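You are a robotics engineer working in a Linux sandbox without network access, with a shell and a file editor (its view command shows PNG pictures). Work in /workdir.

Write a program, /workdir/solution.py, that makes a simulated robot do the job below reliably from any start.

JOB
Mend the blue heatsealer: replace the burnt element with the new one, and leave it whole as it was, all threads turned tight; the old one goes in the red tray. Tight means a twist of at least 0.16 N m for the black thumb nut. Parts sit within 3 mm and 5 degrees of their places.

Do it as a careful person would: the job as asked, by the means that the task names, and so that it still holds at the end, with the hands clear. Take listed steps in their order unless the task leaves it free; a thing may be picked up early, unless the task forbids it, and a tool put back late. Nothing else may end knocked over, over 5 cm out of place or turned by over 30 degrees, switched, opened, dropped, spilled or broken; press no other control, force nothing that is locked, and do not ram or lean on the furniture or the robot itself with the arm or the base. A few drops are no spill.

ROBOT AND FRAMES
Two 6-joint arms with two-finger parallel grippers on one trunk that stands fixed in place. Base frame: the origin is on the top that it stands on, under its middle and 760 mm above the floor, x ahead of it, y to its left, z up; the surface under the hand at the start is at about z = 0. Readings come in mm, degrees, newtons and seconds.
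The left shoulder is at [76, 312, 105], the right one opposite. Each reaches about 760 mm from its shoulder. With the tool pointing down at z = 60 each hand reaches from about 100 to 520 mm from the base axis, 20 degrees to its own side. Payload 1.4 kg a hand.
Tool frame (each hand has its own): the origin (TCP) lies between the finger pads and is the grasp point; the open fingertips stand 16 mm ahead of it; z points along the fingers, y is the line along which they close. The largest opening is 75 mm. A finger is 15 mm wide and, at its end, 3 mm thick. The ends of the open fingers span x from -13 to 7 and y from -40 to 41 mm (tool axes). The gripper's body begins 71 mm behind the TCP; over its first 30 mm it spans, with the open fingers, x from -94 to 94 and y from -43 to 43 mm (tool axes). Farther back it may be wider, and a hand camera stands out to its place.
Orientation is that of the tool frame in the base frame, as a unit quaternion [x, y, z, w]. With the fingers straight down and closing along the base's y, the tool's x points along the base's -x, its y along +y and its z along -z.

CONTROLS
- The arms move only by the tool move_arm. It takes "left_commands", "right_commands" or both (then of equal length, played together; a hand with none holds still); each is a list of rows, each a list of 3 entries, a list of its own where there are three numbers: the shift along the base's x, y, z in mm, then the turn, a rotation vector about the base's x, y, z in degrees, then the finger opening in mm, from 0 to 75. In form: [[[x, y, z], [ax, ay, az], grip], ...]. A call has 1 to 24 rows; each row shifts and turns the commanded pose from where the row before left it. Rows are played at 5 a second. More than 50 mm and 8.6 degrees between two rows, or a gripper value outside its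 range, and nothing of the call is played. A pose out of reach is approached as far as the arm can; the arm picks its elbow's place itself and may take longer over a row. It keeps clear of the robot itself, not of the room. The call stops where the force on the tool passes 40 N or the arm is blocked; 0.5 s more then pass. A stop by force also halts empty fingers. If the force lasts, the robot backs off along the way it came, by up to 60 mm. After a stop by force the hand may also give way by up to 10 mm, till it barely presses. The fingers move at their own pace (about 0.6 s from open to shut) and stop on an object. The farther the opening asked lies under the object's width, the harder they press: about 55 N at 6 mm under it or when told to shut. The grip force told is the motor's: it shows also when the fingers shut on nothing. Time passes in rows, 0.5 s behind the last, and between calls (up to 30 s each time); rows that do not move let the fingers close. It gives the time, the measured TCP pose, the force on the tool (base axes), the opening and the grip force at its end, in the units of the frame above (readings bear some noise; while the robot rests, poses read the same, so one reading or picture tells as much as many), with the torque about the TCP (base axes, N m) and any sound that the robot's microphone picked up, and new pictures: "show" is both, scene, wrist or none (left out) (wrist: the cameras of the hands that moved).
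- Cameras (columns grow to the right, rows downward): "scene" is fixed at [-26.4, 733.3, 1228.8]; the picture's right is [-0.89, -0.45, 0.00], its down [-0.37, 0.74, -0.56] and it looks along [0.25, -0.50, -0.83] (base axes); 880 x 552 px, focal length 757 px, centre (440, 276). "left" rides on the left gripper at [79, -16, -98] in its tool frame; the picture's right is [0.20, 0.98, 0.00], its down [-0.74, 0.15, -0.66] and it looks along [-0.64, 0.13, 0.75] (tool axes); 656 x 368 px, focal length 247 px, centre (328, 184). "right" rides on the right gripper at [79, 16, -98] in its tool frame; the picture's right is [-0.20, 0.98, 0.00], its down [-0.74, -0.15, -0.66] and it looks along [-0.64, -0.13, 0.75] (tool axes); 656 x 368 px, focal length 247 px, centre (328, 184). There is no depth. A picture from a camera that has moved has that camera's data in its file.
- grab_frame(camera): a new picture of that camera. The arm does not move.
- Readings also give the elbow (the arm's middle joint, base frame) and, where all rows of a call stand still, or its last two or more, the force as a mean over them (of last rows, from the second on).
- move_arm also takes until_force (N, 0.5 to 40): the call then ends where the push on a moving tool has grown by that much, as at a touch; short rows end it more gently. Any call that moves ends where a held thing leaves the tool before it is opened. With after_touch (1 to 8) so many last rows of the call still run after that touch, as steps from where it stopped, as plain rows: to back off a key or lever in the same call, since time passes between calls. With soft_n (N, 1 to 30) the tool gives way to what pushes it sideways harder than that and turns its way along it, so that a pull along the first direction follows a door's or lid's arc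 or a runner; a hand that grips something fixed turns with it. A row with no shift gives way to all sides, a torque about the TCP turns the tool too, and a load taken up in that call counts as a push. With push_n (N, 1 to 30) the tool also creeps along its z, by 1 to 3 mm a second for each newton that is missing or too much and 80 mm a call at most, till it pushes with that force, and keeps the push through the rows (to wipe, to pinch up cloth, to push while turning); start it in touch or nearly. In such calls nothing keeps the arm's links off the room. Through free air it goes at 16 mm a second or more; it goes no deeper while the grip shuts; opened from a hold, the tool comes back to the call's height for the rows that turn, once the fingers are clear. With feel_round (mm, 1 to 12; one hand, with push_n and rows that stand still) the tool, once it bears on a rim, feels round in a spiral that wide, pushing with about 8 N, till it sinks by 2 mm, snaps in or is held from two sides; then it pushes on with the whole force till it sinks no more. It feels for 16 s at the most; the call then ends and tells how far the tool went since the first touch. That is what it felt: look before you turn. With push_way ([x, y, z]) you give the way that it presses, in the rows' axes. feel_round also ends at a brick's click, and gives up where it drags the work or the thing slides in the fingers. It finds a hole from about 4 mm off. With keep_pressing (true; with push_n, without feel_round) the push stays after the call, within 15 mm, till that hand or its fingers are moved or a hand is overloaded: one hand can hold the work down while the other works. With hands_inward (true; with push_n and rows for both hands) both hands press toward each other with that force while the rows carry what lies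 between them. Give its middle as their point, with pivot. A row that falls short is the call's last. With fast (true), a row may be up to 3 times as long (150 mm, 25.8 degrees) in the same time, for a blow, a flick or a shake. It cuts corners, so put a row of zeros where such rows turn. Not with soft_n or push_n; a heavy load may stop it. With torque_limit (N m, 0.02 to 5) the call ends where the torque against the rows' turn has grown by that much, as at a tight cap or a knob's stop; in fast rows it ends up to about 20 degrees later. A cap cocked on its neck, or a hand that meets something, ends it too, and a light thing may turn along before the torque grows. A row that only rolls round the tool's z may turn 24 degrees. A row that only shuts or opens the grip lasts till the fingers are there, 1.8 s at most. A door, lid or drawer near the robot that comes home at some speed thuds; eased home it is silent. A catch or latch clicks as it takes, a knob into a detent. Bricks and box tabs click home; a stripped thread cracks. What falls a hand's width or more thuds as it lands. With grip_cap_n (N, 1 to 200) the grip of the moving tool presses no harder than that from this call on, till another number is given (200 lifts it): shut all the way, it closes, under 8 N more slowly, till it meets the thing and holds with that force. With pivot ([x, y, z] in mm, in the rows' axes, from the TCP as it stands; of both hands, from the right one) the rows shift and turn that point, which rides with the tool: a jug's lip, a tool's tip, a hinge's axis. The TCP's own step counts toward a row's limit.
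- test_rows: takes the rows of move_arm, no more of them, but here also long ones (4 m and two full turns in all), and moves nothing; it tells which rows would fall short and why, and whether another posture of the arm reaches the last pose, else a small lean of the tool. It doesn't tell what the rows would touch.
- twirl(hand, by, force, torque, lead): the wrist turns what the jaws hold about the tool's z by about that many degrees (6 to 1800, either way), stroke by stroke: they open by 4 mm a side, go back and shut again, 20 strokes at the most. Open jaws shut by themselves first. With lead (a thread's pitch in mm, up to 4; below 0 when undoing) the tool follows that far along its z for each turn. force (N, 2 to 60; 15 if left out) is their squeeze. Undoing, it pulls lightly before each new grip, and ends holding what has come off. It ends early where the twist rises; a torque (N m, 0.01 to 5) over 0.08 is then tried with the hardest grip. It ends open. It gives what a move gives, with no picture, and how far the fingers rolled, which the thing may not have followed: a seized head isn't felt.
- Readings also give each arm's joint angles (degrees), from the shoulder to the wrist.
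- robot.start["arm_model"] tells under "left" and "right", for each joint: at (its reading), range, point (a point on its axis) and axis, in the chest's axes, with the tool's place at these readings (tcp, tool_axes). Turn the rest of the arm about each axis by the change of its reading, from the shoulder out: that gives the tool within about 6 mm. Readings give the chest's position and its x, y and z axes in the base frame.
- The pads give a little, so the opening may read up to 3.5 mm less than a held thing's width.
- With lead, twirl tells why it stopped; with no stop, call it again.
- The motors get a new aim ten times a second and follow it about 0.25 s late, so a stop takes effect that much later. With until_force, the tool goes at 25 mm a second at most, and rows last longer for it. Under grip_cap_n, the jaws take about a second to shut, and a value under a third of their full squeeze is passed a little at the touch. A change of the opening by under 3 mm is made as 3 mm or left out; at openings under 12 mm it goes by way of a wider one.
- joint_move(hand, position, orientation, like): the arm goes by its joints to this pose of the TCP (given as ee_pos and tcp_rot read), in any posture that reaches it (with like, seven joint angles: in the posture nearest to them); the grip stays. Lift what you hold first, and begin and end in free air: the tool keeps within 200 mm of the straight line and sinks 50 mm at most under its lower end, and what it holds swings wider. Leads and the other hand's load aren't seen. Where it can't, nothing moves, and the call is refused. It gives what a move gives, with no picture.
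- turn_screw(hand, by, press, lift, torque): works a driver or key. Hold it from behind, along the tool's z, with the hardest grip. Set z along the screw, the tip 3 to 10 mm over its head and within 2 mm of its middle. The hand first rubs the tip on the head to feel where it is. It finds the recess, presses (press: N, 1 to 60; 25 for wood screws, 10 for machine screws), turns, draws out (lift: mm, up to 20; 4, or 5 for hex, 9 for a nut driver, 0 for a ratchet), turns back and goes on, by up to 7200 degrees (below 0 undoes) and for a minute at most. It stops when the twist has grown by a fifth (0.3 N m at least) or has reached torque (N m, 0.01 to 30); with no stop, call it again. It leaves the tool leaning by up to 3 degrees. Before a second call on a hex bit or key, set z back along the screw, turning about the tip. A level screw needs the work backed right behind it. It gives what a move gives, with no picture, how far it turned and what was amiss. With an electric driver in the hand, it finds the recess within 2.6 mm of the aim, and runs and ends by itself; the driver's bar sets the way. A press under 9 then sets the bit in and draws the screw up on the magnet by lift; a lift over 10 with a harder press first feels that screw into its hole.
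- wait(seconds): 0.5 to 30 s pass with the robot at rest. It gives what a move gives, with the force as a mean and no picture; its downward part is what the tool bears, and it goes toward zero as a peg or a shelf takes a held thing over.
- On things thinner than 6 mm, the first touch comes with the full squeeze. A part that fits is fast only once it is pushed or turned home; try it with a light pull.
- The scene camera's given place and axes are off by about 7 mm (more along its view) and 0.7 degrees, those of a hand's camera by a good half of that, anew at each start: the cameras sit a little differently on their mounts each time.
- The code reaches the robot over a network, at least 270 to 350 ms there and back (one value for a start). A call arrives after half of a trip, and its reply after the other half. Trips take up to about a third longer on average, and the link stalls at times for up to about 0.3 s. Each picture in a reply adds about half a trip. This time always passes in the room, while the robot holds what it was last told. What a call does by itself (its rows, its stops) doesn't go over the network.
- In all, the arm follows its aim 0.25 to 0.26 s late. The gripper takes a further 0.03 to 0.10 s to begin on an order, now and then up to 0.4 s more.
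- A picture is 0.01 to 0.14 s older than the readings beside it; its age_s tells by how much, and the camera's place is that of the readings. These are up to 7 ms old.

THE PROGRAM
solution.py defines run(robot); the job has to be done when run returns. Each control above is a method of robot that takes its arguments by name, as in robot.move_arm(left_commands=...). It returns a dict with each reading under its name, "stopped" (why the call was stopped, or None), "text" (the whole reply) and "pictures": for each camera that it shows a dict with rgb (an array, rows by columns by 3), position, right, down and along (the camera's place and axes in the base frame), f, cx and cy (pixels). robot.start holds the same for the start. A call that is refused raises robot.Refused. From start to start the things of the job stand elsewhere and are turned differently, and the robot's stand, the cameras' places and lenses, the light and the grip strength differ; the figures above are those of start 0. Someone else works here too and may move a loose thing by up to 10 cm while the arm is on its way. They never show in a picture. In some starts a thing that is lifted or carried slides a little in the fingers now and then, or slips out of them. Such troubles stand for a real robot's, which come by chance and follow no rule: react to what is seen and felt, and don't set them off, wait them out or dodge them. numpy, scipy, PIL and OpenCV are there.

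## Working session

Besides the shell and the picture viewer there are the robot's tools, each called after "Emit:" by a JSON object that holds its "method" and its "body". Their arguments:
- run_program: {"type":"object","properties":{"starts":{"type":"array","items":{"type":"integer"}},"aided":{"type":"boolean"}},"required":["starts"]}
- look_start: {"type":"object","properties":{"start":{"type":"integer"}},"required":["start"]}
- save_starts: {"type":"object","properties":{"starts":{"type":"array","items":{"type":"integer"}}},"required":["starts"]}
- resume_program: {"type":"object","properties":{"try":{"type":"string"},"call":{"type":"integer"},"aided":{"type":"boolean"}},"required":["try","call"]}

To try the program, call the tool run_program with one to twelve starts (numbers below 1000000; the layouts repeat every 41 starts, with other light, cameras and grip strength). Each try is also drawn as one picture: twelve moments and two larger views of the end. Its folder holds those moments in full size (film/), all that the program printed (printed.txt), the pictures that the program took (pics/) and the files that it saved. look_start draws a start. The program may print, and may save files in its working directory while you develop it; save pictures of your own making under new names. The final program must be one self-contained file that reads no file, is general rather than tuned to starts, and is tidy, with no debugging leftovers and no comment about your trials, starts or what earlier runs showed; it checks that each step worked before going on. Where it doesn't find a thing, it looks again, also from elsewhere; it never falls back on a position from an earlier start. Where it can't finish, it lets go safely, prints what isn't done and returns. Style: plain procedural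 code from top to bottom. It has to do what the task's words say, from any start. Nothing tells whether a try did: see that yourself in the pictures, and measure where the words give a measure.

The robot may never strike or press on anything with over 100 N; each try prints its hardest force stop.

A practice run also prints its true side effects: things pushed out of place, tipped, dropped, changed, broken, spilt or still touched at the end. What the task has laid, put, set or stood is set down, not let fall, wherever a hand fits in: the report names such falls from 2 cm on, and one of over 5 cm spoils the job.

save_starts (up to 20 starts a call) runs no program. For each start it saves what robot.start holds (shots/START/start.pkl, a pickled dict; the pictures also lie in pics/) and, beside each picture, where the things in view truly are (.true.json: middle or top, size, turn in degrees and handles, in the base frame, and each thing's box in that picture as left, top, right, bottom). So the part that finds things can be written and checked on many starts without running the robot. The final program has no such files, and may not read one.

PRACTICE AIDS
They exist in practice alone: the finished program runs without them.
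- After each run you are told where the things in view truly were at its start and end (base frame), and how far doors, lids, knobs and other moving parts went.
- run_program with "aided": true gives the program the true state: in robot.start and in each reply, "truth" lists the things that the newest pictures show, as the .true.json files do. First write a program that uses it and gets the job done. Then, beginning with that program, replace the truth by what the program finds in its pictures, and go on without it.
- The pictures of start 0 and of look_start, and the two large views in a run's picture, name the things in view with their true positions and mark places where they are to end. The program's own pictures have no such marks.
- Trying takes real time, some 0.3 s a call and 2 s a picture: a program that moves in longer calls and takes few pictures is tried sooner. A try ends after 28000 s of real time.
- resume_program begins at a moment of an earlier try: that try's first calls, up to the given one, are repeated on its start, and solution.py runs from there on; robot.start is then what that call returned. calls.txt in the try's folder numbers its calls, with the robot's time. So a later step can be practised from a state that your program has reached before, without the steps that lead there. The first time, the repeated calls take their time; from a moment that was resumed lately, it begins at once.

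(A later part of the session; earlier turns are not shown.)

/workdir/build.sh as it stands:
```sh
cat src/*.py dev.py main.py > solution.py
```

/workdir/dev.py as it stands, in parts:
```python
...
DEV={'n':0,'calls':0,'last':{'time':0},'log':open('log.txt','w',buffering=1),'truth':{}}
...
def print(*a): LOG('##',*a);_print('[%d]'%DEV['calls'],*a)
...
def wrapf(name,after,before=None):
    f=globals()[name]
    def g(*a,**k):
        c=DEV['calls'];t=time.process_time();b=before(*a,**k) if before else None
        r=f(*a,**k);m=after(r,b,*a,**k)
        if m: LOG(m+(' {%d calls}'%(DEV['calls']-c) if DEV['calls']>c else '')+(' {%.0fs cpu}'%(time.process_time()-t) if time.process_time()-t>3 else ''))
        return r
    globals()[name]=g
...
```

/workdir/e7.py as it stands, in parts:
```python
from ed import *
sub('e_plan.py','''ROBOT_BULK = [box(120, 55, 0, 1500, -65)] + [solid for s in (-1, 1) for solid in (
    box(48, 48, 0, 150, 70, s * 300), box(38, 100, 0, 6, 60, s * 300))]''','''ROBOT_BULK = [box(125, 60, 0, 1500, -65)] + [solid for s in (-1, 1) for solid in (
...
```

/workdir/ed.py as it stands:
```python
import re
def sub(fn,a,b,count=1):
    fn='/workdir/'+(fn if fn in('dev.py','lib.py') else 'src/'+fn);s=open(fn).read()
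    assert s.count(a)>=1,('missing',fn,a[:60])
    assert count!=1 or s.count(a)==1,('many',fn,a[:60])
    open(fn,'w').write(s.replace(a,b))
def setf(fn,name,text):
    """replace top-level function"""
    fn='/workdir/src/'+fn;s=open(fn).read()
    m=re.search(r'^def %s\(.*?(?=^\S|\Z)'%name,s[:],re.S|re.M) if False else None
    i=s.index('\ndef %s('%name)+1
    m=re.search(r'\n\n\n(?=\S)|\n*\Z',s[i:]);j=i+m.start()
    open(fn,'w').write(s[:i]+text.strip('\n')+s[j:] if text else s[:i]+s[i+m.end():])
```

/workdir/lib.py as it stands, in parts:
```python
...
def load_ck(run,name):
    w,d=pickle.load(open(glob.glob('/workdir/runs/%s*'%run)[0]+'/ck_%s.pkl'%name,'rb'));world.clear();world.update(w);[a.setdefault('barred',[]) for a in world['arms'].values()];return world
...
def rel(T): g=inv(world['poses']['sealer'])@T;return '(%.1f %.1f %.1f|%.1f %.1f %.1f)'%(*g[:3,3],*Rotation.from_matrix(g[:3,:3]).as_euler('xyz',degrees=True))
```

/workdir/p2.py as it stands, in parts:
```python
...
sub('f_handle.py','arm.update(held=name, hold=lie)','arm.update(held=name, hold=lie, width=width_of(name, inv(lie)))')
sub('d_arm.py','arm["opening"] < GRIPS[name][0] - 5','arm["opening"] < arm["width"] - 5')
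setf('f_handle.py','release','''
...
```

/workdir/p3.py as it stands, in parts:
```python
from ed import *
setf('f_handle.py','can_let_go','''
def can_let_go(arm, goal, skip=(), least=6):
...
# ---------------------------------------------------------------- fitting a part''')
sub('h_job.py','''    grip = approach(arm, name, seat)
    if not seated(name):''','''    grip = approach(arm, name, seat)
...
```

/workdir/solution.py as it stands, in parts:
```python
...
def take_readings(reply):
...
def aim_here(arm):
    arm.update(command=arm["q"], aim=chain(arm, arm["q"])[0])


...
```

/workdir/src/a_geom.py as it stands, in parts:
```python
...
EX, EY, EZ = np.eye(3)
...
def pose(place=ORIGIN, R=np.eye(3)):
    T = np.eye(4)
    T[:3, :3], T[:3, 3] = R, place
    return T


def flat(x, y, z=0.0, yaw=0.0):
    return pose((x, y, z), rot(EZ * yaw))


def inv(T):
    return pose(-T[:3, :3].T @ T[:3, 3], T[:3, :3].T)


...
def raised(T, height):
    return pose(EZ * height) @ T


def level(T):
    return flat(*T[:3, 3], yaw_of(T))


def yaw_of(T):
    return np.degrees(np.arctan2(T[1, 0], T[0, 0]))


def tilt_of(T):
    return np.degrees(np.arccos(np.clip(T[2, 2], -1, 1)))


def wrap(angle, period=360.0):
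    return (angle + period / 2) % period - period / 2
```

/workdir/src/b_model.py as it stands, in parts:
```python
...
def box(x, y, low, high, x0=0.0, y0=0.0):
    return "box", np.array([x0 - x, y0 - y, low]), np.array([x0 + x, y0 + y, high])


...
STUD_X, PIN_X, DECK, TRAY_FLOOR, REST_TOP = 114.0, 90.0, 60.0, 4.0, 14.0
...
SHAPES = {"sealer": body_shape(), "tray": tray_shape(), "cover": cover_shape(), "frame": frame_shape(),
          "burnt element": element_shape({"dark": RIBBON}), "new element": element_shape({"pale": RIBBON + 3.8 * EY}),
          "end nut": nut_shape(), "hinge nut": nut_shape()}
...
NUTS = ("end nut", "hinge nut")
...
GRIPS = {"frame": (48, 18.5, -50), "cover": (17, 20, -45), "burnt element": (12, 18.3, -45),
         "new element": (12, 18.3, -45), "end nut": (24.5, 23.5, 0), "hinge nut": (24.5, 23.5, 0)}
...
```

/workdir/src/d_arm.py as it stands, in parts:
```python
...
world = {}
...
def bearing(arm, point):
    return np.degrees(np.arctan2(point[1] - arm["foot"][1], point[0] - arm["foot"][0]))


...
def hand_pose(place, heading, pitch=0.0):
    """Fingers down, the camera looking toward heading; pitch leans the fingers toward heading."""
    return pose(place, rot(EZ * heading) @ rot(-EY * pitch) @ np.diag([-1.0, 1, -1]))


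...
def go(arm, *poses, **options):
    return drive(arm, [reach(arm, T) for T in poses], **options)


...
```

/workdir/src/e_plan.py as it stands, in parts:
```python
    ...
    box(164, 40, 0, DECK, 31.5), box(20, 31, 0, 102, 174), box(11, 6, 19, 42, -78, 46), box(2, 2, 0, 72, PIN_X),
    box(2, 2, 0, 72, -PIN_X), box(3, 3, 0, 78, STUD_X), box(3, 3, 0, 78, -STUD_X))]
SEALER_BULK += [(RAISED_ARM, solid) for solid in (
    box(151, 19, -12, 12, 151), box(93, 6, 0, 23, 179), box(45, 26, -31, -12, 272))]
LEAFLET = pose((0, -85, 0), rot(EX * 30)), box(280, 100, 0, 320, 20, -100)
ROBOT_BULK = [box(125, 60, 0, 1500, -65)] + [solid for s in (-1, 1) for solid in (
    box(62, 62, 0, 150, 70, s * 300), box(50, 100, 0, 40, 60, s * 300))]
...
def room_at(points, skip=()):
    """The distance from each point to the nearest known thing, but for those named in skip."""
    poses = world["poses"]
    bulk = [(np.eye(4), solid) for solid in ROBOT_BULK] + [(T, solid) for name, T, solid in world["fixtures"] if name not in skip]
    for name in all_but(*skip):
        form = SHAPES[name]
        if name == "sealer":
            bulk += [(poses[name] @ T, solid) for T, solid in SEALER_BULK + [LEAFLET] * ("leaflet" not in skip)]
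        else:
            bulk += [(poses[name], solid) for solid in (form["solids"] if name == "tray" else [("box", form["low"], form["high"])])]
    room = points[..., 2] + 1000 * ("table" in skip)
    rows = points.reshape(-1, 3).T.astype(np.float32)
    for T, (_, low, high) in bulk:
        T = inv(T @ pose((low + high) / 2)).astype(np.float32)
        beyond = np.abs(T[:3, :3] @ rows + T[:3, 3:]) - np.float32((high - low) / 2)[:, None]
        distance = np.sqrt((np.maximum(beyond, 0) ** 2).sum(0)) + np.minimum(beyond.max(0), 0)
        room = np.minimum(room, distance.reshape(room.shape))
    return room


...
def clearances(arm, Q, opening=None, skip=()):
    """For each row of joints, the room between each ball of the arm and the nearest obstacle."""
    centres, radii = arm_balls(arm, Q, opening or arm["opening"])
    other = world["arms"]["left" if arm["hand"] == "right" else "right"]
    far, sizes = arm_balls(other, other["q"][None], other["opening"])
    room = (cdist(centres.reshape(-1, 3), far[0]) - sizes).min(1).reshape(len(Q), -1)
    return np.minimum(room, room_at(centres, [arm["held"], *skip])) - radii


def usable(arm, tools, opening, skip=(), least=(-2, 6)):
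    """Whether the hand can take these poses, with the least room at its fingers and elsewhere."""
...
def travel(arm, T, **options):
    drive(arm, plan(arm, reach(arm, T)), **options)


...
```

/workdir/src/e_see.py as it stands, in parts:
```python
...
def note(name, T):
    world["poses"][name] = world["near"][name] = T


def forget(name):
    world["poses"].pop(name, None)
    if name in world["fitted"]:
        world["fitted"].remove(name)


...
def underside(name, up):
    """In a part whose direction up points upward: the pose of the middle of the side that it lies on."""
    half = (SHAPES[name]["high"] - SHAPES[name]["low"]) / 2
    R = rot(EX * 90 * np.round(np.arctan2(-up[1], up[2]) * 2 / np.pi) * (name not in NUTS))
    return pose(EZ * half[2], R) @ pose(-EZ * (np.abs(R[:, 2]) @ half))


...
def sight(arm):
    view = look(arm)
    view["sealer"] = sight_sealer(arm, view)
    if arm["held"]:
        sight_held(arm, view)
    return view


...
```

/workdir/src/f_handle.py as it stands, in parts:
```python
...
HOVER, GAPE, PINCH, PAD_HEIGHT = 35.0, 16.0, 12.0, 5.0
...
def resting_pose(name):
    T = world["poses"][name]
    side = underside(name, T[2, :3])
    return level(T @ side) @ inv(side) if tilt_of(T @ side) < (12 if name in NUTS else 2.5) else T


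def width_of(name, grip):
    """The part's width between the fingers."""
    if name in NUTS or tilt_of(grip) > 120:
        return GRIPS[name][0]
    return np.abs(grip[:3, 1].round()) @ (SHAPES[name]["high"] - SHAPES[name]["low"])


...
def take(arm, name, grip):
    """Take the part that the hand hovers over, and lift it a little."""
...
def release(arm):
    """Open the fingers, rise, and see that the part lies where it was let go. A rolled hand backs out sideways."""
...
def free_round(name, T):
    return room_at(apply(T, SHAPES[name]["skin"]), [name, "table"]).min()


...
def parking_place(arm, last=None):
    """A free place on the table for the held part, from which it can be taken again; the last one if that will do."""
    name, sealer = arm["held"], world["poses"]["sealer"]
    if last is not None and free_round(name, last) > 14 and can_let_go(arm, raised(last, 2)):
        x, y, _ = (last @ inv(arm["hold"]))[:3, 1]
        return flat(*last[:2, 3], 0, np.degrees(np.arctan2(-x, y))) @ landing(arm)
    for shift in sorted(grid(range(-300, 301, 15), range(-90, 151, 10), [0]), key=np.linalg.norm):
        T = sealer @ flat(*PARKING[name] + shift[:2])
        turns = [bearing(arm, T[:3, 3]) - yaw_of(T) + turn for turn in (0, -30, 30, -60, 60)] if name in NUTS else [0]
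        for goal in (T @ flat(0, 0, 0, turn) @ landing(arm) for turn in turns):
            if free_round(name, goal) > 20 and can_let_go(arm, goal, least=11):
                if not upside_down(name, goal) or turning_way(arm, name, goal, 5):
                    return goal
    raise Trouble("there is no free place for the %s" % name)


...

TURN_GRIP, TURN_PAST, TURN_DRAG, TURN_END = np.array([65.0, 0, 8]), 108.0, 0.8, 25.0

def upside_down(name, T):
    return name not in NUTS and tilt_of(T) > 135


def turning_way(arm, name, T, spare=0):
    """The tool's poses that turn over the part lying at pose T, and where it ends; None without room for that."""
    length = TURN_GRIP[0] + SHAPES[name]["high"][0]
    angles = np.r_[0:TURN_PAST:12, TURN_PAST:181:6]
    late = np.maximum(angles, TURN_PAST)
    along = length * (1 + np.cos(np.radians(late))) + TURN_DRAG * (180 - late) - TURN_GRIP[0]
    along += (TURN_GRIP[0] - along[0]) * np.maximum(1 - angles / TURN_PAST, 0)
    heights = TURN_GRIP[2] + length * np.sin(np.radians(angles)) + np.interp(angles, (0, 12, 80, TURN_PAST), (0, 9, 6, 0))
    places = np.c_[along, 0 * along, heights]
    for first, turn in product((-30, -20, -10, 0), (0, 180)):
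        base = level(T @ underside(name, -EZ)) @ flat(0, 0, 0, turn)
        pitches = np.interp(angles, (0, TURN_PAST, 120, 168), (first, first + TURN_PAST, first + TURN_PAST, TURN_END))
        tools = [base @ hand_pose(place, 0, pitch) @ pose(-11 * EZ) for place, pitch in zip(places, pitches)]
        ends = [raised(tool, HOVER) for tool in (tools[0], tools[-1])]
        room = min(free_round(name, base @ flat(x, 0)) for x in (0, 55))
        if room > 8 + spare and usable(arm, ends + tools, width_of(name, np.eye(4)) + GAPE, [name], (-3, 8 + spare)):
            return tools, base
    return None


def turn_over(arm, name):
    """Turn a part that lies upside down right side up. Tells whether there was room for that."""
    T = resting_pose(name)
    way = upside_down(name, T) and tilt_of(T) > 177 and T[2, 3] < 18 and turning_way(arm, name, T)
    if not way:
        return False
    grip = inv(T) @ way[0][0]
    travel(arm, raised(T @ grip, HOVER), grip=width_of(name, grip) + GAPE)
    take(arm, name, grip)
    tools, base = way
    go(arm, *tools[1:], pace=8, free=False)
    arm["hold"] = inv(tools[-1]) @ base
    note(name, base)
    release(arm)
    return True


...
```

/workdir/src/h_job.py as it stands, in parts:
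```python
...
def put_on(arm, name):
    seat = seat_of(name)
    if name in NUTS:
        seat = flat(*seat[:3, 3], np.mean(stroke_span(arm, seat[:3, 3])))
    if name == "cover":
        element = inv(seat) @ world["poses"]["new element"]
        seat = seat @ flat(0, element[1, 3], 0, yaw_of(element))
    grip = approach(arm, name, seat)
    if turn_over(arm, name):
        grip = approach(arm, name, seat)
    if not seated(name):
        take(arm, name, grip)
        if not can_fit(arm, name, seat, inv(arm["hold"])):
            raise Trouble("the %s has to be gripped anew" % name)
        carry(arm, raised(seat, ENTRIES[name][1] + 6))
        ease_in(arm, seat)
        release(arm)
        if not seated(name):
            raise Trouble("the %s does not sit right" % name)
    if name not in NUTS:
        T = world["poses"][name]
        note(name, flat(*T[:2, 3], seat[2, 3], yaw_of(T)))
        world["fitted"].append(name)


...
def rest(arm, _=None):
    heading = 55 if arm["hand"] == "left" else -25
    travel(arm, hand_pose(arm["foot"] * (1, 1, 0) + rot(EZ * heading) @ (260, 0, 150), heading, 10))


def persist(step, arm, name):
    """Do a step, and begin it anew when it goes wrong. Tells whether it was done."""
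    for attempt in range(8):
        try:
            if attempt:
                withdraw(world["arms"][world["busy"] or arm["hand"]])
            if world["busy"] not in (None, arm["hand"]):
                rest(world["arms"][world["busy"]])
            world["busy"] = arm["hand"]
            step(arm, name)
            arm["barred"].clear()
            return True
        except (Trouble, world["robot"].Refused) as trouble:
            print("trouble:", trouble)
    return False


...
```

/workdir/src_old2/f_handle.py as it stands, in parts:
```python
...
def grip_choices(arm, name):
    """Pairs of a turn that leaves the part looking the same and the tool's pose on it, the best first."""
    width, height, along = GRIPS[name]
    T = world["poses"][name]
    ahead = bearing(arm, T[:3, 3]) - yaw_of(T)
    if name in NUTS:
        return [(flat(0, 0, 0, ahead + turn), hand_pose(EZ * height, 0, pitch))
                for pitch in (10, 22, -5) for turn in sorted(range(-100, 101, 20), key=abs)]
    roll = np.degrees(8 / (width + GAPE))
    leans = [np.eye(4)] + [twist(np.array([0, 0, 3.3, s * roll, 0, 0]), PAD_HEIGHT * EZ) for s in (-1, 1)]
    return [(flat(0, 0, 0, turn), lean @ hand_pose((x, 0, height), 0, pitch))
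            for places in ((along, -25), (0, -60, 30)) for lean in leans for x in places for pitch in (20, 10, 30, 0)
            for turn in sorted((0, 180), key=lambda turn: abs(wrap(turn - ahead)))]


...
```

```bash
cd /workdir && cat > p4.py <<'EOF'
from ed import *
sub('d_arm.py','''    room = (cdist(centres.reshape(-1, 3), far[0]) - sizes).min(1).reshape(len(Q), -1)
''','''    room = (cdist(centres.reshape(-1, 3), far[0]) - sizes).min(1).reshape(len(Q), -1) + 1000 * ("other arm" in skip)
''') if False else sub('e_plan.py','''    room = (cdist(centres.reshape(-1, 3), far[0]) - sizes).min(1).reshape(len(Q), -1)
''','''    room = (cdist(centres.reshape(-1, 3), far[0]) - sizes).min(1).reshape(len(Q), -1) + 1000 * ("other arm" in skip)
''')
sub('e_plan.py','''box(3, 3, 0, 78, STUD_X), box(3, 3, 0, 78, -STUD_X))]
''','''box(3, 3, 0, 78, STUD_X), box(3, 3, 0, 78, -STUD_X))]
TABLE_RAIL = np.eye(4), box(200, 600, 0, 30, -705)
''')
sub('e_plan.py','''TABLE_RAIL = np.eye(4), box(200, 600, 0, 30, -705)
''','')
sub('e_plan.py','''ROBOT_BULK = [''','''TABLE_RAIL = np.eye(4), box(200, 600, 0, 30, -705)
ROBOT_BULK = [''')
sub('e_plan.py','''SEALER_BULK + [LEAFLET] * ("leaflet" not in skip)]''','''SEALER_BULK + [TABLE_RAIL] + [LEAFLET] * ("leaflet" not in skip)]''')
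sub('f_handle.py','TURN_GRIP, TURN_PAST, TURN_DRAG, TURN_END = np.array([65.0, 0, 8]), 108.0, 0.8, 25.0','TURN_PAST, TURN_DRAG, TURN_LAST_PITCH = 108.0, 0.8, 25.0')
setf('f_handle.py','turning_way','''
def turning_way(arm, name, T, spare=0):
    """The tool's poses that turn over the part lying at pose T, and where it ends; None without room for that."""
    far = SHAPES[name]["high"][0] - 12
    length = 2 * far + 12
    angles = np.r_[0:TURN_PAST:12, TURN_PAST:181:6]
    late = np.maximum(angles, TURN_PAST)
    along = length * (1 + np.cos(np.radians(late))) + TURN_DRAG * (180 - late) - far
    along += (far - along[0]) * np.maximum(1 - angles / TURN_PAST, 0)
    heights = length * np.sin(np.radians(angles)) + np.interp(angles, (0, 12, 80, TURN_PAST), (8, 17, 14, 8))
    for turn, first in product((0, 180), (-20, -16, -25, -12, -30, -7)):
        base = level(T @ underside(name, -EZ)) @ flat(0, 0, 0, turn)
        if abs(wrap(yaw_of(base) - bearing(arm, T[:3, 3]))) > 110 or free_round(name, base @ flat(55, 0)) < 5 + spare:
            continue
        top = first + TURN_PAST
        pitches = np.interp(angles, (0, TURN_PAST, 120, 168), (first, top, top, TURN_LAST_PITCH))
        tools = [base @ hand_pose((x, 0, z), 0, pitch) @ pose(-11 * EZ) for x, z, pitch in zip(along, heights, pitches)]
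        checked = [tools[0], tools[10], raised(tools[0], HOVER), raised(tools[-1], HOVER)] + tools
        if usable(arm, checked, width_of(name, np.eye(4)) + GAPE, [name, "other arm"], (-3, 8 + spare)):
            return arm, tools, base
    return None


def turning_plan(name, T, spare=0):
    return turning_way(world["arms"]["right"], name, T, spare) or turning_way(world["arms"]["left"], name, T, spare)
''')
sub('f_handle.py','turning_way(arm, name, goal, 5)','turning_plan(name, goal, 4)')
setf('f_handle.py','turn_over','''
def turn_over(name):
    """Turn a part that lies upside down on the table right side up. Tells whether that was done."""
    T = resting_pose(name)
    found = upside_down(name, T) and tilt_of(T) > 177 and T[2, 3] < 18 and turning_plan(name, T)
    if not found:
        return False
    arm, tools, base = found
    grip = inv(T) @ tools[0]
    employ(arm)
    travel(arm, raised(tools[0], HOVER), grip=width_of(name, grip) + GAPE)
    sight(arm)
    take(arm, name, grip)
    go(arm, *tools[1:], pace=8, free=False)
    arm["hold"] = inv(tools[-1]) @ base
    note(name, base)
    release(arm)
    return True
''')
sub('f_handle.py','''        turns = [bearing(arm, T[:3, 3]) - yaw_of(T) + turn for turn in (0, -30, 30, -60, 60)] if name in NUTS else [0]
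''','''        ahead = bearing(arm, T[:3, 3]) - yaw_of(T)
        turns = ahead + np.array([0, -30, 30, -60, 60]) if name in NUTS else [0] + [-90] * bool(T[1, 3] < arm["foot"][1])
''')
sub('h_job.py','''    if turn_over(arm, name):
''','''    if turn_over(name):
        employ(arm)
''')
sub('h_job.py','''            if world["busy"] not in (None, arm["hand"]):
                rest(world["arms"][world["busy"]])
            world["busy"] = arm["hand"]
''','''            employ(arm)
''')
sub('h_job.py','''def persist(''','''def employ(arm):
    """Take the other hand out of the way."""
    if world["busy"] not in (None, arm["hand"]):
        rest(world["arms"][world["busy"]])
    world["busy"] = arm["hand"]


def persist(''')
EOF
python p4.py; cat > t49.py <<'EOF'
from lib import *
import time
for run in sys.argv[1:]:
  out=run
  for ck,name in (('6','new element'),('7','cover'),('8','frame')):
    try: load_ck(run,ck)
    except Exception: continue
    arm=world['arms']['right'];S=world['poses']['sealer'];t=time.time()
    side=underside(name,-EZ);T=level(world['poses'][name])@inv(side)
    w=name!='new element' and turning_plan(name,T)
    if w: out+=' | %s in place %s %.0f'%(name,w[0]['hand'],180-tilt_of(w[1][0]));continue
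    forget(name);arm.update(held=name,hold=inv(side@hand_pose((GRIPS[name][2],0,19),0,20)));arm['width']=width_of(name,inv(arm['hold']))
    try:
        g=parking_place(arm);w=turning_plan(name,g);out+=' | %s park %s %s %.0f %.0fs'%(name,rel(g),w[0]['hand'],180-tilt_of(w[1][0]),time.time()-t)
    except Trouble as e: out+=' | %s NONE %.0fs'%(name,time.time()-t)
  print(out,S[:2,3].round(),flush=True)
EOF
(timeout 560 python t49.py 037_start39 033_start13 033_start24 037_start131 037_start104 >o0 & timeout 560 python t49.py 037_start30 037_start35 033_start28 037_start117 024_start18 024_start22 021_start8 >o1; wait); cat o0 o1; ls runs | grep -E '^02[14]' | tr '\n' ' '
```

```text
037_start39 | new element park (-200.0 185.0 7.4|-180.0 0.0 0.0) right 20 1s | cover park (-140.0 230.0 10.0|-180.0 0.0 0.0) right 25 8s | frame park (95.0 188.0 11.7|-180.0 0.0 0.0) left 20 1s [414.  47.]
033_start13 | new element park (-440.0 75.0 7.4|180.0 0.0 -90.0) right 20 9s | cover in place left 20 | frame NONE 10s [351.  27.]
033_start24 | new element park (-200.0 185.0 7.4|-180.0 0.0 0.0) right 20 1s | cover in place left 20 | frame park (50.0 198.0 11.7|-180.0 0.0 0.0) left 20 6s [408.  87.]
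037_start131 | new element park (-380.0 95.0 7.4|180.0 0.0 -90.0) right 20 1s | cover NONE 3s | frame park (125.0 168.0 11.7|-180.0 0.0 0.0) left 7 2s [365. -52.]
037_start104 | new element park (-200.0 185.0 7.4|-180.0 0.0 0.0) right 20 1s | cover in place left 16 | frame NONE 8s [363. 119.]
037_start30 | new element park (-200.0 185.0 7.4|-180.0 0.0 0.0) right 20 1s | cover in place left 20 | frame park (-25.0 198.0 11.7|-180.0 0.0 0.0) left 12 12s [383.  85.]
037_start35 | new element park (-200.0 185.0 7.4|-180.0 0.0 0.0) right 20 1s | cover park (-185.0 200.0 10.0|-180.0 0.0 0.0) right 25 5s | frame park (95.0 188.0 11.7|-180.0 0.0 0.0) left 16 1s [400.  63.]
033_start28 | new element park (-200.0 185.0 7.4|-180.0 0.0 0.0) right 20 1s | cover in place left 16 | frame park (95.0 188.0 11.7|-180.0 0.0 0.0) left 20 1s [386.  35.]
037_start117 | new element park (-200.0 185.0 7.4|-180.0 0.0 0.0) right 20 1s | cover park (-155.0 230.0 10.0|-180.0 0.0 0.0) right 25 10s | frame park (95.0 188.0 11.7|-180.0 0.0 0.0) left 16 1s [418.  22.]
024_start18 [418.  22.]
024_start22 | new element NONE 8s | cover in place left 16 | frame NONE 6s [359.  83.]
021_start8 [359.  83.]
021_start0 021_start1 021_start10 021_start18 021_start2 021_start22 021_start3 021_start4 021_start5 021_start6 021_start7 021_start9 024_start0 024_start11 024_start14 024_start16 024_start22 024_start27 024_start29 024_start31 024_start32 024_start33 024_start36 024_start7 
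```

```bash
cd /workdir && cat > p5.py <<'EOF'
from ed import *
setf('f_handle.py','turning_way','''
def turning_places(name, back):
    """The pads' places, along the part and above the table, at each of its angles; it ends so far back."""
    length = TURN_GRIP + SHAPES[name]["high"][0]
    late = np.maximum(TURN_ANGLES, TURN_PAST)
    along = length * (1 + np.cos(np.radians(late))) + TURN_DRAG * (180 - late) - TURN_GRIP - back
    along += (TURN_GRIP - along[0]) * np.maximum(1 - TURN_ANGLES / TURN_PAST, 0)
    heights = length * np.sin(np.radians(TURN_ANGLES)) + np.interp(TURN_ANGLES, (0, 12, 80, TURN_PAST), (8, 17, 14, 8))
    return np.c_[along, 0 * along, heights]


def turning_plan(name, T, spare=0):
    """The arm and its tool's poses that turn over the part at pose T, and where that ends. None without room."""
    for arm, turn, back in product(world["arms"].values(), (0, 180), (0, 28, 56)):
        base = level(T @ underside(name, -EZ)) @ flat(0, 0, 0, turn)
        room = min(free_round(name, base @ flat(x - back, 0)) for x in (0, 55))
        if room < 5 + spare or abs(wrap(yaw_of(base) - bearing(arm, T[:3, 3]))) > 110:
            continue
        for first in (-20, -16, -25, -12, -30, -7):
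            top = first + TURN_PAST
            pitches = np.interp(TURN_ANGLES, (0, TURN_PAST, 120, 168), (first, top, top, 25))
            tools = [base @ hand_pose(place, 0, pitch) @ pose(-11 * EZ)
                     for place, pitch in zip(turning_places(name, back), pitches)]
            checked = [raised(tools[0], HOVER), tools[10], raised(tools[-1], HOVER)] + tools
            if usable(arm, checked, width_of(name, np.eye(4)) + GAPE, [name, "other arm"], (-3, 8 + spare)):
                return arm, tools, base @ flat(-back, 0)
    return None
''')
s=open('src/f_handle.py').read()
i=s.index('def turning_plan(name, T, spare=0):\n    return');j=s.index('def turn_over')
s=s[:i]+s[j:]
s=s.replace('TURN_PAST, TURN_DRAG, TURN_LAST_PITCH = 108.0, 0.8, 25.0','TURN_GRIP, TURN_PAST, TURN_DRAG = 73.0, 108.0, 0.8\nTURN_ANGLES = np.r_[0:TURN_PAST:12, TURN_PAST:181:6]')
open('src/f_handle.py','w').write(s)
EOF
python p5.py; (timeout 560 python t49.py 037_start39 033_start13 033_start24 037_start131 037_start104 021_start18 >o0 & timeout 560 python t49.py 037_start30 037_start35 033_start28 037_start117 024_start22 024_start29 024_start36 >o1; wait); cat o0 o1
```

```text
037_start39 | new element park (-170.0 185.0 7.4|-180.0 0.0 0.0) right 20 1s | cover park (-140.0 220.0 10.0|-180.0 0.0 0.0) right 25 18s | frame in place left 20 [414.  47.]
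033_start13 | new element park (-440.0 85.0 7.4|180.0 0.0 -90.0) right 20 14s | cover in place left 16 | frame park (95.0 158.0 11.7|-180.0 0.0 0.0) left 20 2s [351.  27.]
033_start24 | new element park (-185.0 185.0 7.4|-180.0 0.0 0.0) right 20 1s | cover in place left 20 | frame park (95.0 188.0 11.7|-180.0 0.0 0.0) left 25 2s [408.  87.]
037_start131 | new element park (-380.0 95.0 7.4|180.0 0.0 -90.0) right 20 2s | cover NONE 5s | frame park (80.0 178.0 11.7|-180.0 0.0 0.0) right 7 3s [365. -52.]
037_start104 | new element park (-185.0 185.0 7.4|-180.0 0.0 0.0) right 20 1s | cover in place left 16 | frame park (-130.0 198.0 11.7|-180.0 0.0 0.0) right 7 20s [363. 119.]
021_start18 | new element park (-410.0 105.0 7.4|180.0 0.0 -90.0) right 20 5s | cover NONE 2s | frame NONE 15s [340. -14.]
037_start30 | new element park (-170.0 185.0 7.4|-180.0 0.0 0.0) right 20 1s | cover in place left 20 | frame park (95.0 188.0 11.7|-180.0 0.0 0.0) left 20 3s [383.  85.]
037_start35 | new element park (-170.0 185.0 7.4|-180.0 0.0 0.0) right 20 1s | cover park (-140.0 200.0 10.0|-180.0 0.0 0.0) right 20 9s | frame in place left 20 [400.  63.]
033_start28 | new element park (-170.0 185.0 7.4|-180.0 0.0 0.0) right 20 1s | cover in place left 16 | frame in place left 20 [386.  35.]
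037_start117 | new element park (-170.0 185.0 7.4|-180.0 0.0 0.0) right 20 1s | cover park (-140.0 200.0 10.0|-180.0 0.0 0.0) right 20 17s | frame in place left 20 [418.  22.]
024_start22 | new element NONE 15s | cover in place left 16 | frame NONE 21s [359.  83.]
024_start29 | new element NONE 20s | cover in place left 20 | frame park (-100.0 198.0 11.7|-180.0 0.0 0.0) right 7 11s [352. 102.]
024_start36 | new element park (-410.0 95.0 7.4|180.0 0.0 -90.0) right 20 8s | cover NONE 2s | frame in place left 20 [352. -11.]
```

```bash
cd /workdir && grep -n "^\[21[5-9]\|^\[22[0-4]" runs/037_start134/log.txt | head -20; sed -n 215,226p runs/037_start134/calls.txt | cut -c1-150; cat >> dev.py <<'EOF'
def sync(arm,name):
    take_readings(world['robot'].start);DEV['last']=world['robot'].start
    for a in world['arms'].values(): aim_here(a);a['grip']=a['opening']
    forget(name);world['fallen'].add(name)
wrapf('turn_over',lambda r,b,name:'  TURNED %s %s'%(r,rel(world['poses'][name])) if r else None)
wrapf('release',lambda r,b,arm:'  released')
EOF
cat > main.py <<'EOF'
RESUME=('037_start134',4);LAST=8;INJECT={4:('right',lambda arm:sync(arm,'cover'))}
EOF
sh build.sh; python -c "import ast;ast.parse(open('solution.py').read())"
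```

```text
146:[217|456]   look 34 sealer sp 2.0 [-0.2 -0.1  0.3 -0.1 -0.  -0. ] 0.84 n138
147:[217|456]     held cover 0.90 n95 (0.5 -1.1 78.0|0.3 0.1 0.0) slid [ 0.1 -0.4 -0.6  0.2  0.   0.1] [([401.0, 38.0, 83.0], -90.0, 0)]
148:[217|456]   took cover opening 16.4 {16 calls}
149:[218|460]    <stopped in row 9 (right hand): the held thing left the tool; the commanded pose is now the measured one>
150:[218|460] ## trouble: the cover slipped out of the fingers
151:[222|466]   look 35 sealer sp 2.3 [-0.2  0.2  0.2 -0.1 -0.2 -0. ] 0.93 n475
152:[222|466]     SEARCH cover None [([308.0, 65.0, 5.0], -92.0, 180)] {4s cpu}
153:[224|473]   look 36 sealer sp 2.0 [ 1.  -0.   0.1  0.2  0.3  0.2] 0.90 n233
154:[224|473]     SEARCH cover None [([308.0, 65.0, 5.0], -92.0, 180)] {4s cpu}
215 453.1 s move_arm
216 455.0 s move_arm
217 456.1 s move_arm
218 459.6 s move_arm
219 460.9 s move_arm
220 462.4 s move_arm
221 464.6 s move_arm
222 465.7 s move_arm
223 472.2 s move_arm
224 473.3 s move_arm
225 481.3 s move_arm
226 482.4 s move_arm
```

Emit:
{"method": "resume_program", "body": {"try": "037_start134", "call": 222, "aided": true}}

```text
start 134: the program ran to its end; ended at 951 s after 270 calls; force stops 0; side effects: none; picture: runs/038_start134/film.png
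truly, at the start (base frame, mm): element middle [260.0, -130.0, 18.0], turned -90.0 degrees; brown element cover middle [400.0, 38.0, 65.0], turned -90.0 degrees; clamp frame middle [400.0, 38.0, 68.0], turned -90.0 degrees; black thumb nut middle [400.0, 152.0, 73.0], turned -90.0 degrees; black thumb nut middle [400.0, -76.0, 73.0], turned -90.0 degrees; scrap tray top [440.0, -270.0, 4.0], turned 0.0 degrees; red tray middle [440.0, -270.0, 11.0], turned 0.0 degrees; blue heatsealer middle [394.0, 154.0, 167.0], turned -90.0 degrees; leaflet middle [684.0, 20.0, 133.0], turned -77.0 degrees; filled white mailer middle [427.0, 841.0, 23.0], turned 90.0 degrees
truly, at the end (base frame, mm): element middle [401.0, 38.0, 64.0], turned -90.0 degrees; brown element cover middle [400.0, 38.0, 65.0], turned -90.0 degrees; clamp frame middle [400.0, 38.0, 68.0], turned -90.0 degrees; black thumb nut middle [304.0, 225.0, 8.0], turned -88.0 degrees; black thumb nut middle [390.0, -152.0, 8.0], turned -12.0 degrees; burnt element middle [441.0, -270.0, 8.0], turned 180.0 degrees; scrap tray top [440.0, -270.0, 4.0], turned 0.0 degrees; blue heatsealer middle [394.0, 153.0, 167.0], turned -90.0 degrees; leaflet middle [684.0, 20.0, 133.0], turned -77.0 degrees; red tray middle [440.0, -270.0, 11.0], turned 0.0 degrees; filled white mailer middle [427.0, 841.0, 23.0], turned 90.0 degrees
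[316] trouble: the cover slipped out of the fingers
[334] trouble: the cover has to be gripped anew
[469] ALL DONE
```

```bash
cd /workdir && grep -v "creep\|look .* sealer" runs/038_start134/log.txt | cut -c1-190 | head -120
```

```text
[199|466] == checkpoint 4 call 199 look 31
[199|466] ===== take the cover off
[201|468]     SEARCH cover (26.3 92.0 9.9|179.9 -0.0 -2.4) [([308.0, 65.0, 5.0], -92.0, 180)] {4s cpu}
[203|476]     SEARCH cover (27.3 91.7 9.8|-180.0 0.1 -2.5) [([308.0, 65.0, 5.0], -92.0, 180)] {4s cpu}
[203|476]   grip cover x -45 pitch 160 at (27.3 91.7 9.8|-180.0 0.1 -2.5)
[205|484]     check cover True 0.92 n150 (27.0 91.8 9.9|179.9 0.1 -2.4) [([308.0, 65.0, 5.0], -92.0, 180)]
[205|484]   grip cover x -45 pitch 160 at (27.0 91.8 9.9|179.9 0.1 -2.4)
[207|487]     check cover True 0.92 n150 (27.1 91.7 9.8|179.8 0.1 -2.4) [([308.0, 65.0, 5.0], -92.0, 180)]
[209|490]     check cover True 1.00 n156 (26.9 91.8 9.9|-179.9 0.2 -2.4) [([308.0, 65.0, 5.0], -92.0, 180)]
[221|505]     held cover 0.90 n116 (27.9 90.5 20.1|179.9 -0.2 -2.5) slid [ 0.1  0.4  0.1 -0.1 -0.  -0.2] [([309.0, 66.0, 15.0], -92.0, 180)]
[221|505]   took cover opening 38.6 {14 calls}
[222|524]   carried to (-140.0 200.0 10.0|180.0 0.0 0.0) at (-139.4 200.2 28.0|179.6 -0.4 -0.2) {1 calls}
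[223|525]     held cover 0.91 n115 (-139.5 200.7 27.0|179.5 -0.3 -0.2) slid [ 0.4  0.1  0.5 -0.2 -0.   0. ] [([199.0, -103.0, 22.0], -90.0, 179)]
[228|532]     check cover True 0.94 n149 (-140.1 201.2 10.6|179.8 0.1 -0.4) [([199.0, -103.0, 5.0], -90.0, 180)]
[228|532]   released {3 calls}
[228|532] == checkpoint 5 call 228 look 39
[228|532] ===== put the burnt element in the tray
[228|532]   grip burnt element x -45 pitch 20 at (0.0 0.0 60.0|0.0 0.0 0.0)
[230|536]     check burnt element True 0.90 n151 (0.1 0.0 60.1|0.1 -0.2 0.2) [([400.0, 38.0, 64.0], -90.0, 0)]
[232|539]     check burnt element True 0.86 n162 (0.1 -0.2 60.0|0.1 -0.1 0.2) [([400.0, 38.0, 64.0], -90.0, 0)]
[238|547]     held burnt element 0.88 n84 (0.2 -0.9 78.6|0.1 -0.0 0.2) slid [ 0.4 -0.5  0.8  0.2  0.  -0. ] [([401.0, 38.0, 82.0], -90.0, 0)]
[238|547]   took burnt element opening 10.9 {8 calls}
[241|562]   carried to (-308.5 -39.6 4.0|0.0 0.0 -89.7) at (-308.6 -34.7 12.6|-0.4 1.2 -89.8) {3 calls}
[242|564]     held burnt element 0.92 n89 (-308.5 -35.4 13.2|-0.4 1.1 -89.7) slid [-0.   0.2 -0.1  0.1  0.   0.1] [([434.0, -270.0, 17.0], -180.0, 1)]
[242|564]     SEARCH tray (-308.0 -41.2 0.0|0.0 0.0 90.3) [([440.0, -270.0, 11.0], 0.0, 0)]
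[247|572]     check burnt element True 0.92 n175 (-307.4 -42.6 4.0|0.1 0.1 -90.1) [([441.0, -270.0, 8.0], 180.0, 0)]
[247|572]   released {3 calls}
[248|573]     SEARCH tray (-308.0 -41.0 0.0|0.0 0.0 90.0) [([440.0, -270.0, 11.0], 0.0, 0)]
[248|573] == checkpoint 6 call 248 look 45
[248|573] ===== fit the new element
[248|573]   grip new element x -45 pitch 20 at (-167.5 140.2 14.0|0.3 0.1 0.1)
[248|573]   plan 4
[250|580]     check new element True 0.88 n168 (-167.4 139.9 14.1|0.2 0.0 -0.0) [([260.0, -130.0, 18.0], -90.0, 0)]
[252|583]     check new element True 0.92 n175 (-167.9 140.1 14.4|0.2 0.0 -0.0) [([260.0, -130.0, 18.0], -90.0, 0)]
[257|591]     held new element 0.92 n89 (-168.4 139.5 24.8|-0.0 -0.1 -0.1) slid [-0.7 -0.2  2.2 -0.1 -0.  -0. ] [([261.0, -130.0, 27.0], -90.0, 0)]
[257|591]   took new element opening 10.9 {7 calls}
[259|599]   carried to (0.0 0.0 78.0|0.0 0.0 0.0) at (0.2 -2.0 83.8|0.3 -0.4 -0.1) {2 calls}
[261|601]     held new element 0.96 n93 (0.5 -2.2 75.3|0.2 -2.1 0.2) slid [ 1.  -0.1 -1.1  0.   0.   0.2] [([402.0, 38.0, 78.0], -90.0, 2)]
[266|607]     held new element 0.92 n90 (-0.3 -0.8 76.3|-0.1 -2.2 -0.1) slid [-0.   0.   0.1 -0.   0.   0. ] [([401.0, 37.0, 79.0], -90.0, 2)]
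[284|628]     held new element 0.94 n90 (0.5 -0.7 69.8|-0.0 -2.4 -0.0) slid [-0.   0.   0.1  0.1  0.   0. ] [([401.0, 38.0, 73.0], -90.0, 2)]
[284|628]   sink (6.5, 13.5) True {10 calls}
[293|638]     held new element 0.94 n92 (0.5 -0.0 62.0|0.6 -0.2 0.1) slid [ 0.2 -0.  -0.2 -0.   0.   0. ] [([400.0, 38.0, 65.0], -90.0, 1)]
[293|638]   sink (6.5, 6.5) True {9 calls}
[299|645]     held new element 0.88 n87 (0.4 -0.6 60.7|-0.2 -0.2 0.1) slid [-0.1 -0.1 -0.2  0.   0.  -0. ] [([401.0, 38.0, 64.0], -90.0, 0)]
[299|645]   sink (0.0, 0.0) True {6 calls}
[302|650]     check new element True 0.87 n152 (0.2 -0.6 60.4|-0.2 -0.0 -0.0) [([401.0, 38.0, 64.0], -90.0, 0)]
[302|650]   released {3 calls}
[302|650] == checkpoint 7 call 302 look 54
[302|650] ===== fit the cover
[302|650]   grip cover x -45 pitch 160 at (-140.1 201.2 10.6|179.8 0.1 -0.4)
[304|655]     check cover True 0.93 n151 (-140.3 201.1 10.7|179.9 0.1 -0.3) [([199.0, -103.0, 5.0], -90.0, 180)]
[308|661]     check cover True 1.00 n70 (-140.9 201.4 10.9|179.8 0.0 -0.3) [([199.0, -103.0, 5.0], -90.0, 180)]
[312|668]     held cover 0.96 n57 (-139.1 200.6 17.3|179.9 -0.2 -0.6) slid [-0.3  0.1 -2.  -0.1  0.   0.1] [([200.0, -101.0, 11.0], -91.0, 179)]
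[312|668]   took cover opening 39.0 {6 calls}
[316|687]    <stopped in row 5 (right hand): the held thing left the tool; the commanded pose is now the measured one>
[316|687] ## trouble: the cover slipped out of the fingers
[316|687]   plan 4
[318|693]     SEARCH cover (-157.4 217.6 10.8|179.4 -0.2 175.4) [([183.0, -119.0, 5.0], 86.0, 180)] {6s cpu}
[320|702]     SEARCH cover (-156.9 216.7 10.1|-179.7 -0.2 175.4) [([183.0, -119.0, 5.0], 86.0, 180)] {5s cpu}
[320|702]   grip cover x -45 pitch 160 at (-156.9 216.7 10.1|179.7 0.2 -4.6)
[320|702]   plan 4
[322|714]     check cover True 0.96 n153 (-156.8 217.7 10.9|179.9 0.1 -4.6) [([183.0, -119.0, 5.0], 86.0, 180)]
[324|717]     check cover True 0.98 n152 (-157.0 217.8 10.9|180.0 0.2 -4.6) [([183.0, -119.0, 5.0], 86.0, 180)]
[334|730]     held cover 0.88 n109 (-154.2 215.6 18.0|179.0 -0.1 -4.3) slid [ 1.1  0.5  0.4 -0.9 -0.  -0.1] [([184.0, -118.0, 13.0], 86.0, 179)]
[334|730]   took cover opening 38.6 {12 calls}
[334|730] ## trouble: the cover has to be gripped anew
[335|747]   carried to (-140.0 200.0 10.0|180.0 0.0 0.0) at (-140.5 198.4 21.2|-179.7 0.3 0.2) {1 calls}
[336|748]     held cover 0.82 n101 (-140.2 198.1 20.9|-179.5 0.3 0.4) slid [ 0.3  0.4  0.3  0.2 -0.  -0.3] [([202.0, -104.0, 17.0], 90.0, 179)]
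[341|756]     check cover True 0.96 n153 (-141.0 199.9 10.6|179.8 -0.1 -0.9) [([200.0, -104.0, 5.0], 89.0, 180)]
[341|756]   released {3 calls}
[341|756]   grip cover x -45 pitch 160 at (-141.0 199.9 10.6|179.8 -0.1 -0.9)
[343|760]     check cover True 0.93 n148 (-141.2 199.8 10.9|179.9 -0.0 -0.8) [([200.0, -104.0, 5.0], 89.0, 180)]
[347|767]     check cover True 1.00 n72 (-141.7 200.1 10.9|179.8 -0.0 -0.8) [([200.0, -104.0, 5.0], 89.0, 180)]
[351|773]     held cover 0.93 n54 (-142.2 198.9 17.5|180.0 -0.8 -0.9) slid [-1.3  0.2 -2.3 -0.   0.9  0.1] [([201.0, -103.0, 12.0], 89.0, 177)]
[351|773]   took cover opening 39.0 {6 calls}
[358|798]     check cover True 0.97 n170 (-187.2 197.6 1.9|0.1 0.6 -0.6) [([203.0, -147.0, 5.0], -91.0, 0)]
[358|798]   released {3 calls}
[358|798]   TURNED True (-187.2 197.6 1.9|0.1 0.6 -0.6) {15 calls}
[358|798]   grip cover x -45 pitch 20 at (-187.2 197.6 1.9|0.1 0.6 -0.6)
[360|801]     check cover True 0.95 n169 (-184.3 197.6 0.6|0.7 0.1 -0.7) [([203.0, -147.0, 5.0], -91.0, 0)]
[362|804]     check cover True 0.93 n160 (-184.2 197.7 0.5|0.8 0.0 -0.7) [([203.0, -147.0, 5.0], -91.0, 0)]
[368|812]     held cover 0.89 n94 (-184.4 196.7 9.4|0.1 -0.1 -0.8) slid [-0.3 -0.4  0.7  0.3  0.   0.1] [([204.0, -147.0, 14.0], -91.0, 0)]
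[368|812]   took cover opening 16.8 {8 calls}
[370|821]   carried to (0.0 -0.6 73.5|0.0 0.0 -0.0) at (-1.4 -1.5 83.6|0.2 0.1 -0.3) {2 calls}
[372|824]     held cover 0.84 n84 (-1.2 -1.8 74.1|0.2 -1.9 0.2) slid [-0.1  0.1  0.2  0.3  0.   0.1] [([402.0, 36.0, 79.0], -90.0, 2)]
[376|829]     held cover 0.85 n85 (0.1 -1.0 72.9|0.2 -2.6 -0.0) slid [-0.   0.   0.   0.2  0.   0. ] [([401.0, 38.0, 78.0], -90.0, 3)]
[382|836]     held cover 0.85 n85 (-0.5 -0.6 64.7|0.2 -2.2 0.2) slid [ 0. -0. -0.  0.  0.  0.] [([401.0, 37.0, 70.0], -90.0, 2)]
[382|836]   sink (2.0, 9.0) True {6 calls}
[390|845]     held cover 0.81 n83 (-0.1 -0.7 62.0|0.1 0.1 -0.3) slid [ 0.  -0.  -0.   0.1  0.  -0. ] [([401.0, 38.0, 67.0], -90.0, 1)]
[390|845]   sink (2.0, 2.0) True {8 calls}
[392|848]     held cover 0.86 n86 (0.3 -0.9 60.6|-0.0 -0.0 0.1) slid [ 0.  -0.  -0.1 -0.1  0.   0. ] [([401.0, 38.0, 66.0], -90.0, 1)]
[392|848]   sink (0.0, 0.0) True {2 calls}
[395|853]     check cover True 0.96 n167 (0.5 -0.9 59.8|0.5 -0.1 -0.1) [([401.0, 38.0, 65.0], -90.0, 0)]
[395|853]   released {3 calls}
[395|853] == checkpoint 8 call 395 look 79
[395|853] ===== fit the frame
[395|853]   grip frame x -50 pitch 20 at (94.7 168.2 0.1|0.1 -0.0 -0.1)
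[395|853]   plan 4
[397|858]     check frame True 0.99 n284 (94.7 168.1 0.1|0.3 -0.1 -0.1) [([232.0, 133.0, 6.0], -90.0, 0)]
[399|861]     check frame True 0.93 n286 (94.5 168.2 0.1|0.2 0.0 -0.1) [([232.0, 133.0, 6.0], -90.0, 0)]
[413|878]     held frame 0.95 n255 (92.8 168.9 3.4|-0.4 0.5 0.1) slid [ 0.  -0.6 -0.3 -0.7  0.   0.1] [([231.0, 131.0, 10.0], -90.0, 1)]
[413|878]   took frame opening 47.2 {16 calls}
[415|886]   carried to (0.0 0.0 83.5|0.0 0.0 0.0) at (-3.5 -0.9 90.1|0.1 0.6 0.1) {2 calls}
[417|889]     held frame 0.95 n255 (-1.6 0.0 81.4|0.4 -0.7 -0.2) slid [-0.   0.   0.1  0.   0.   0. ] [([400.0, 36.0, 88.0], -90.0, 1)]
[428|902]     held frame 0.94 n253 (0.3 -0.5 82.1|-0.1 -1.7 0.0) slid [-0.  -0.  -0.  -0.1  0.  -0. ] [([400.0, 37.0, 89.0], -90.0, 2)]
[448|925]     held frame 0.97 n253 (-0.5 0.1 74.9|0.4 -1.4 -0.1) slid [ 0.   0.  -0.   0.1  0.   0. ] [([400.0, 37.0, 81.0], -90.0, 2)]
[448|925]   sink (10.0, 17.0) True {6 calls}
[457|935]     held frame 0.95 n247 (-0.4 -0.8 71.7|-0.5 0.1 -0.1) slid [-0.   0.  -0.  -0.3  0.   0. ] [([401.0, 37.0, 78.0], -90.0, 1)]
[457|935]   sink (10.0, 10.0) True {9 calls}
[466|946]     held frame 0.94 n198 (0.1 0.1 62.8|0.1 0.0 0.0) slid [ 0.   0.1 -0.   0.   0.   0. ] [([400.0, 38.0, 69.0], -90.0, 1)]
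[466|946]   sink (0.0, 0.0) True {9 calls}
[469|951]     check frame True 0.98 n227 (0.1 0.0 61.5|0.5 -0.2 -0.0) [([400.0, 38.0, 68.0], -90.0, 0)]
[469|951]   released {3 calls}
[469|951] ## ALL DONE
[469|951] == checkpoint end call 469 look 88
```

```bash
cd /workdir && python - <<'EOF'
import numpy as np
np.set_printoptions(suppress=True,precision=1,linewidth=170)
J=np.loadtxt('runs/038_start134/joints.txt')
for r in J:
    if 312<=r[0]<=316 or 351<=r[0]<=357: print(int(r[0]),int(r[2]),'cmd-q',r[10:16]-r[16:22],'q',r[16:22],'F',r[28:31])
EOF
grep -n "" runs/038_start134/calls.txt | sed -n '333,342p;372,382p' | cut -c1-100
```

```text
312 1 cmd-q [-0.5 -0.2 -0.7  0.9  0.2 -0.1] q [ 70.9  37.2  83.7  76.   99.  -16.1] F [-0.3  0.4 -0.6]
351 1 cmd-q [-0.3 -0.9 -0.5  0.4  0.1  0.2] q [ 70.5  37.2  83.9  76.   99.2 -16.2] F [ 0.3  0.6 -0.7]
355 85 cmd-q [-0.2  0.2  0.8  0.3  1.5 -0.4] q [ 14.6 -30.  150.1  51.2  66.5 -71.3] F [-0.4  0.9  1.9]
356 1 cmd-q [-0.3  0.2  0.8  0.2  0.7 -0.5] q [ 14.7 -30.  150.   51.2  67.4 -71.2] F [ 0.1 -0.1  0.9]
357 4 cmd-q [-0.1 -0.5 -0.4  0.1  0.2 -0.1] q [ 14.4 -31.9 142.6  60.5  67.8 -71.6] F [-0.1  0.3 -1.4]
333:333 664.6 s move_arm
334:334 666.4 s move_arm
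335:335 667.5 s move_arm
336:336 674.0 s move_arm
337:337 679.6 s move_arm
338:338 685.3 s move_arm
339:339 686.9 s move_arm
340:340 691.6 s move_arm
341:341 692.7 s move_arm
342:342 700.6 s move_arm
372:372 769.9 s move_arm
373:373 771.8 s move_arm
374:374 772.9 s move_arm
375:375 779.2 s move_arm
376:376 784.9 s move_arm
377:377 790.6 s move_arm
378:378 794.0 s move_arm
379:379 795.3 s move_arm
380:380 797.0 s move_arm
381:381 798.1 s move_arm
382:382 800.0 s move_arm
```

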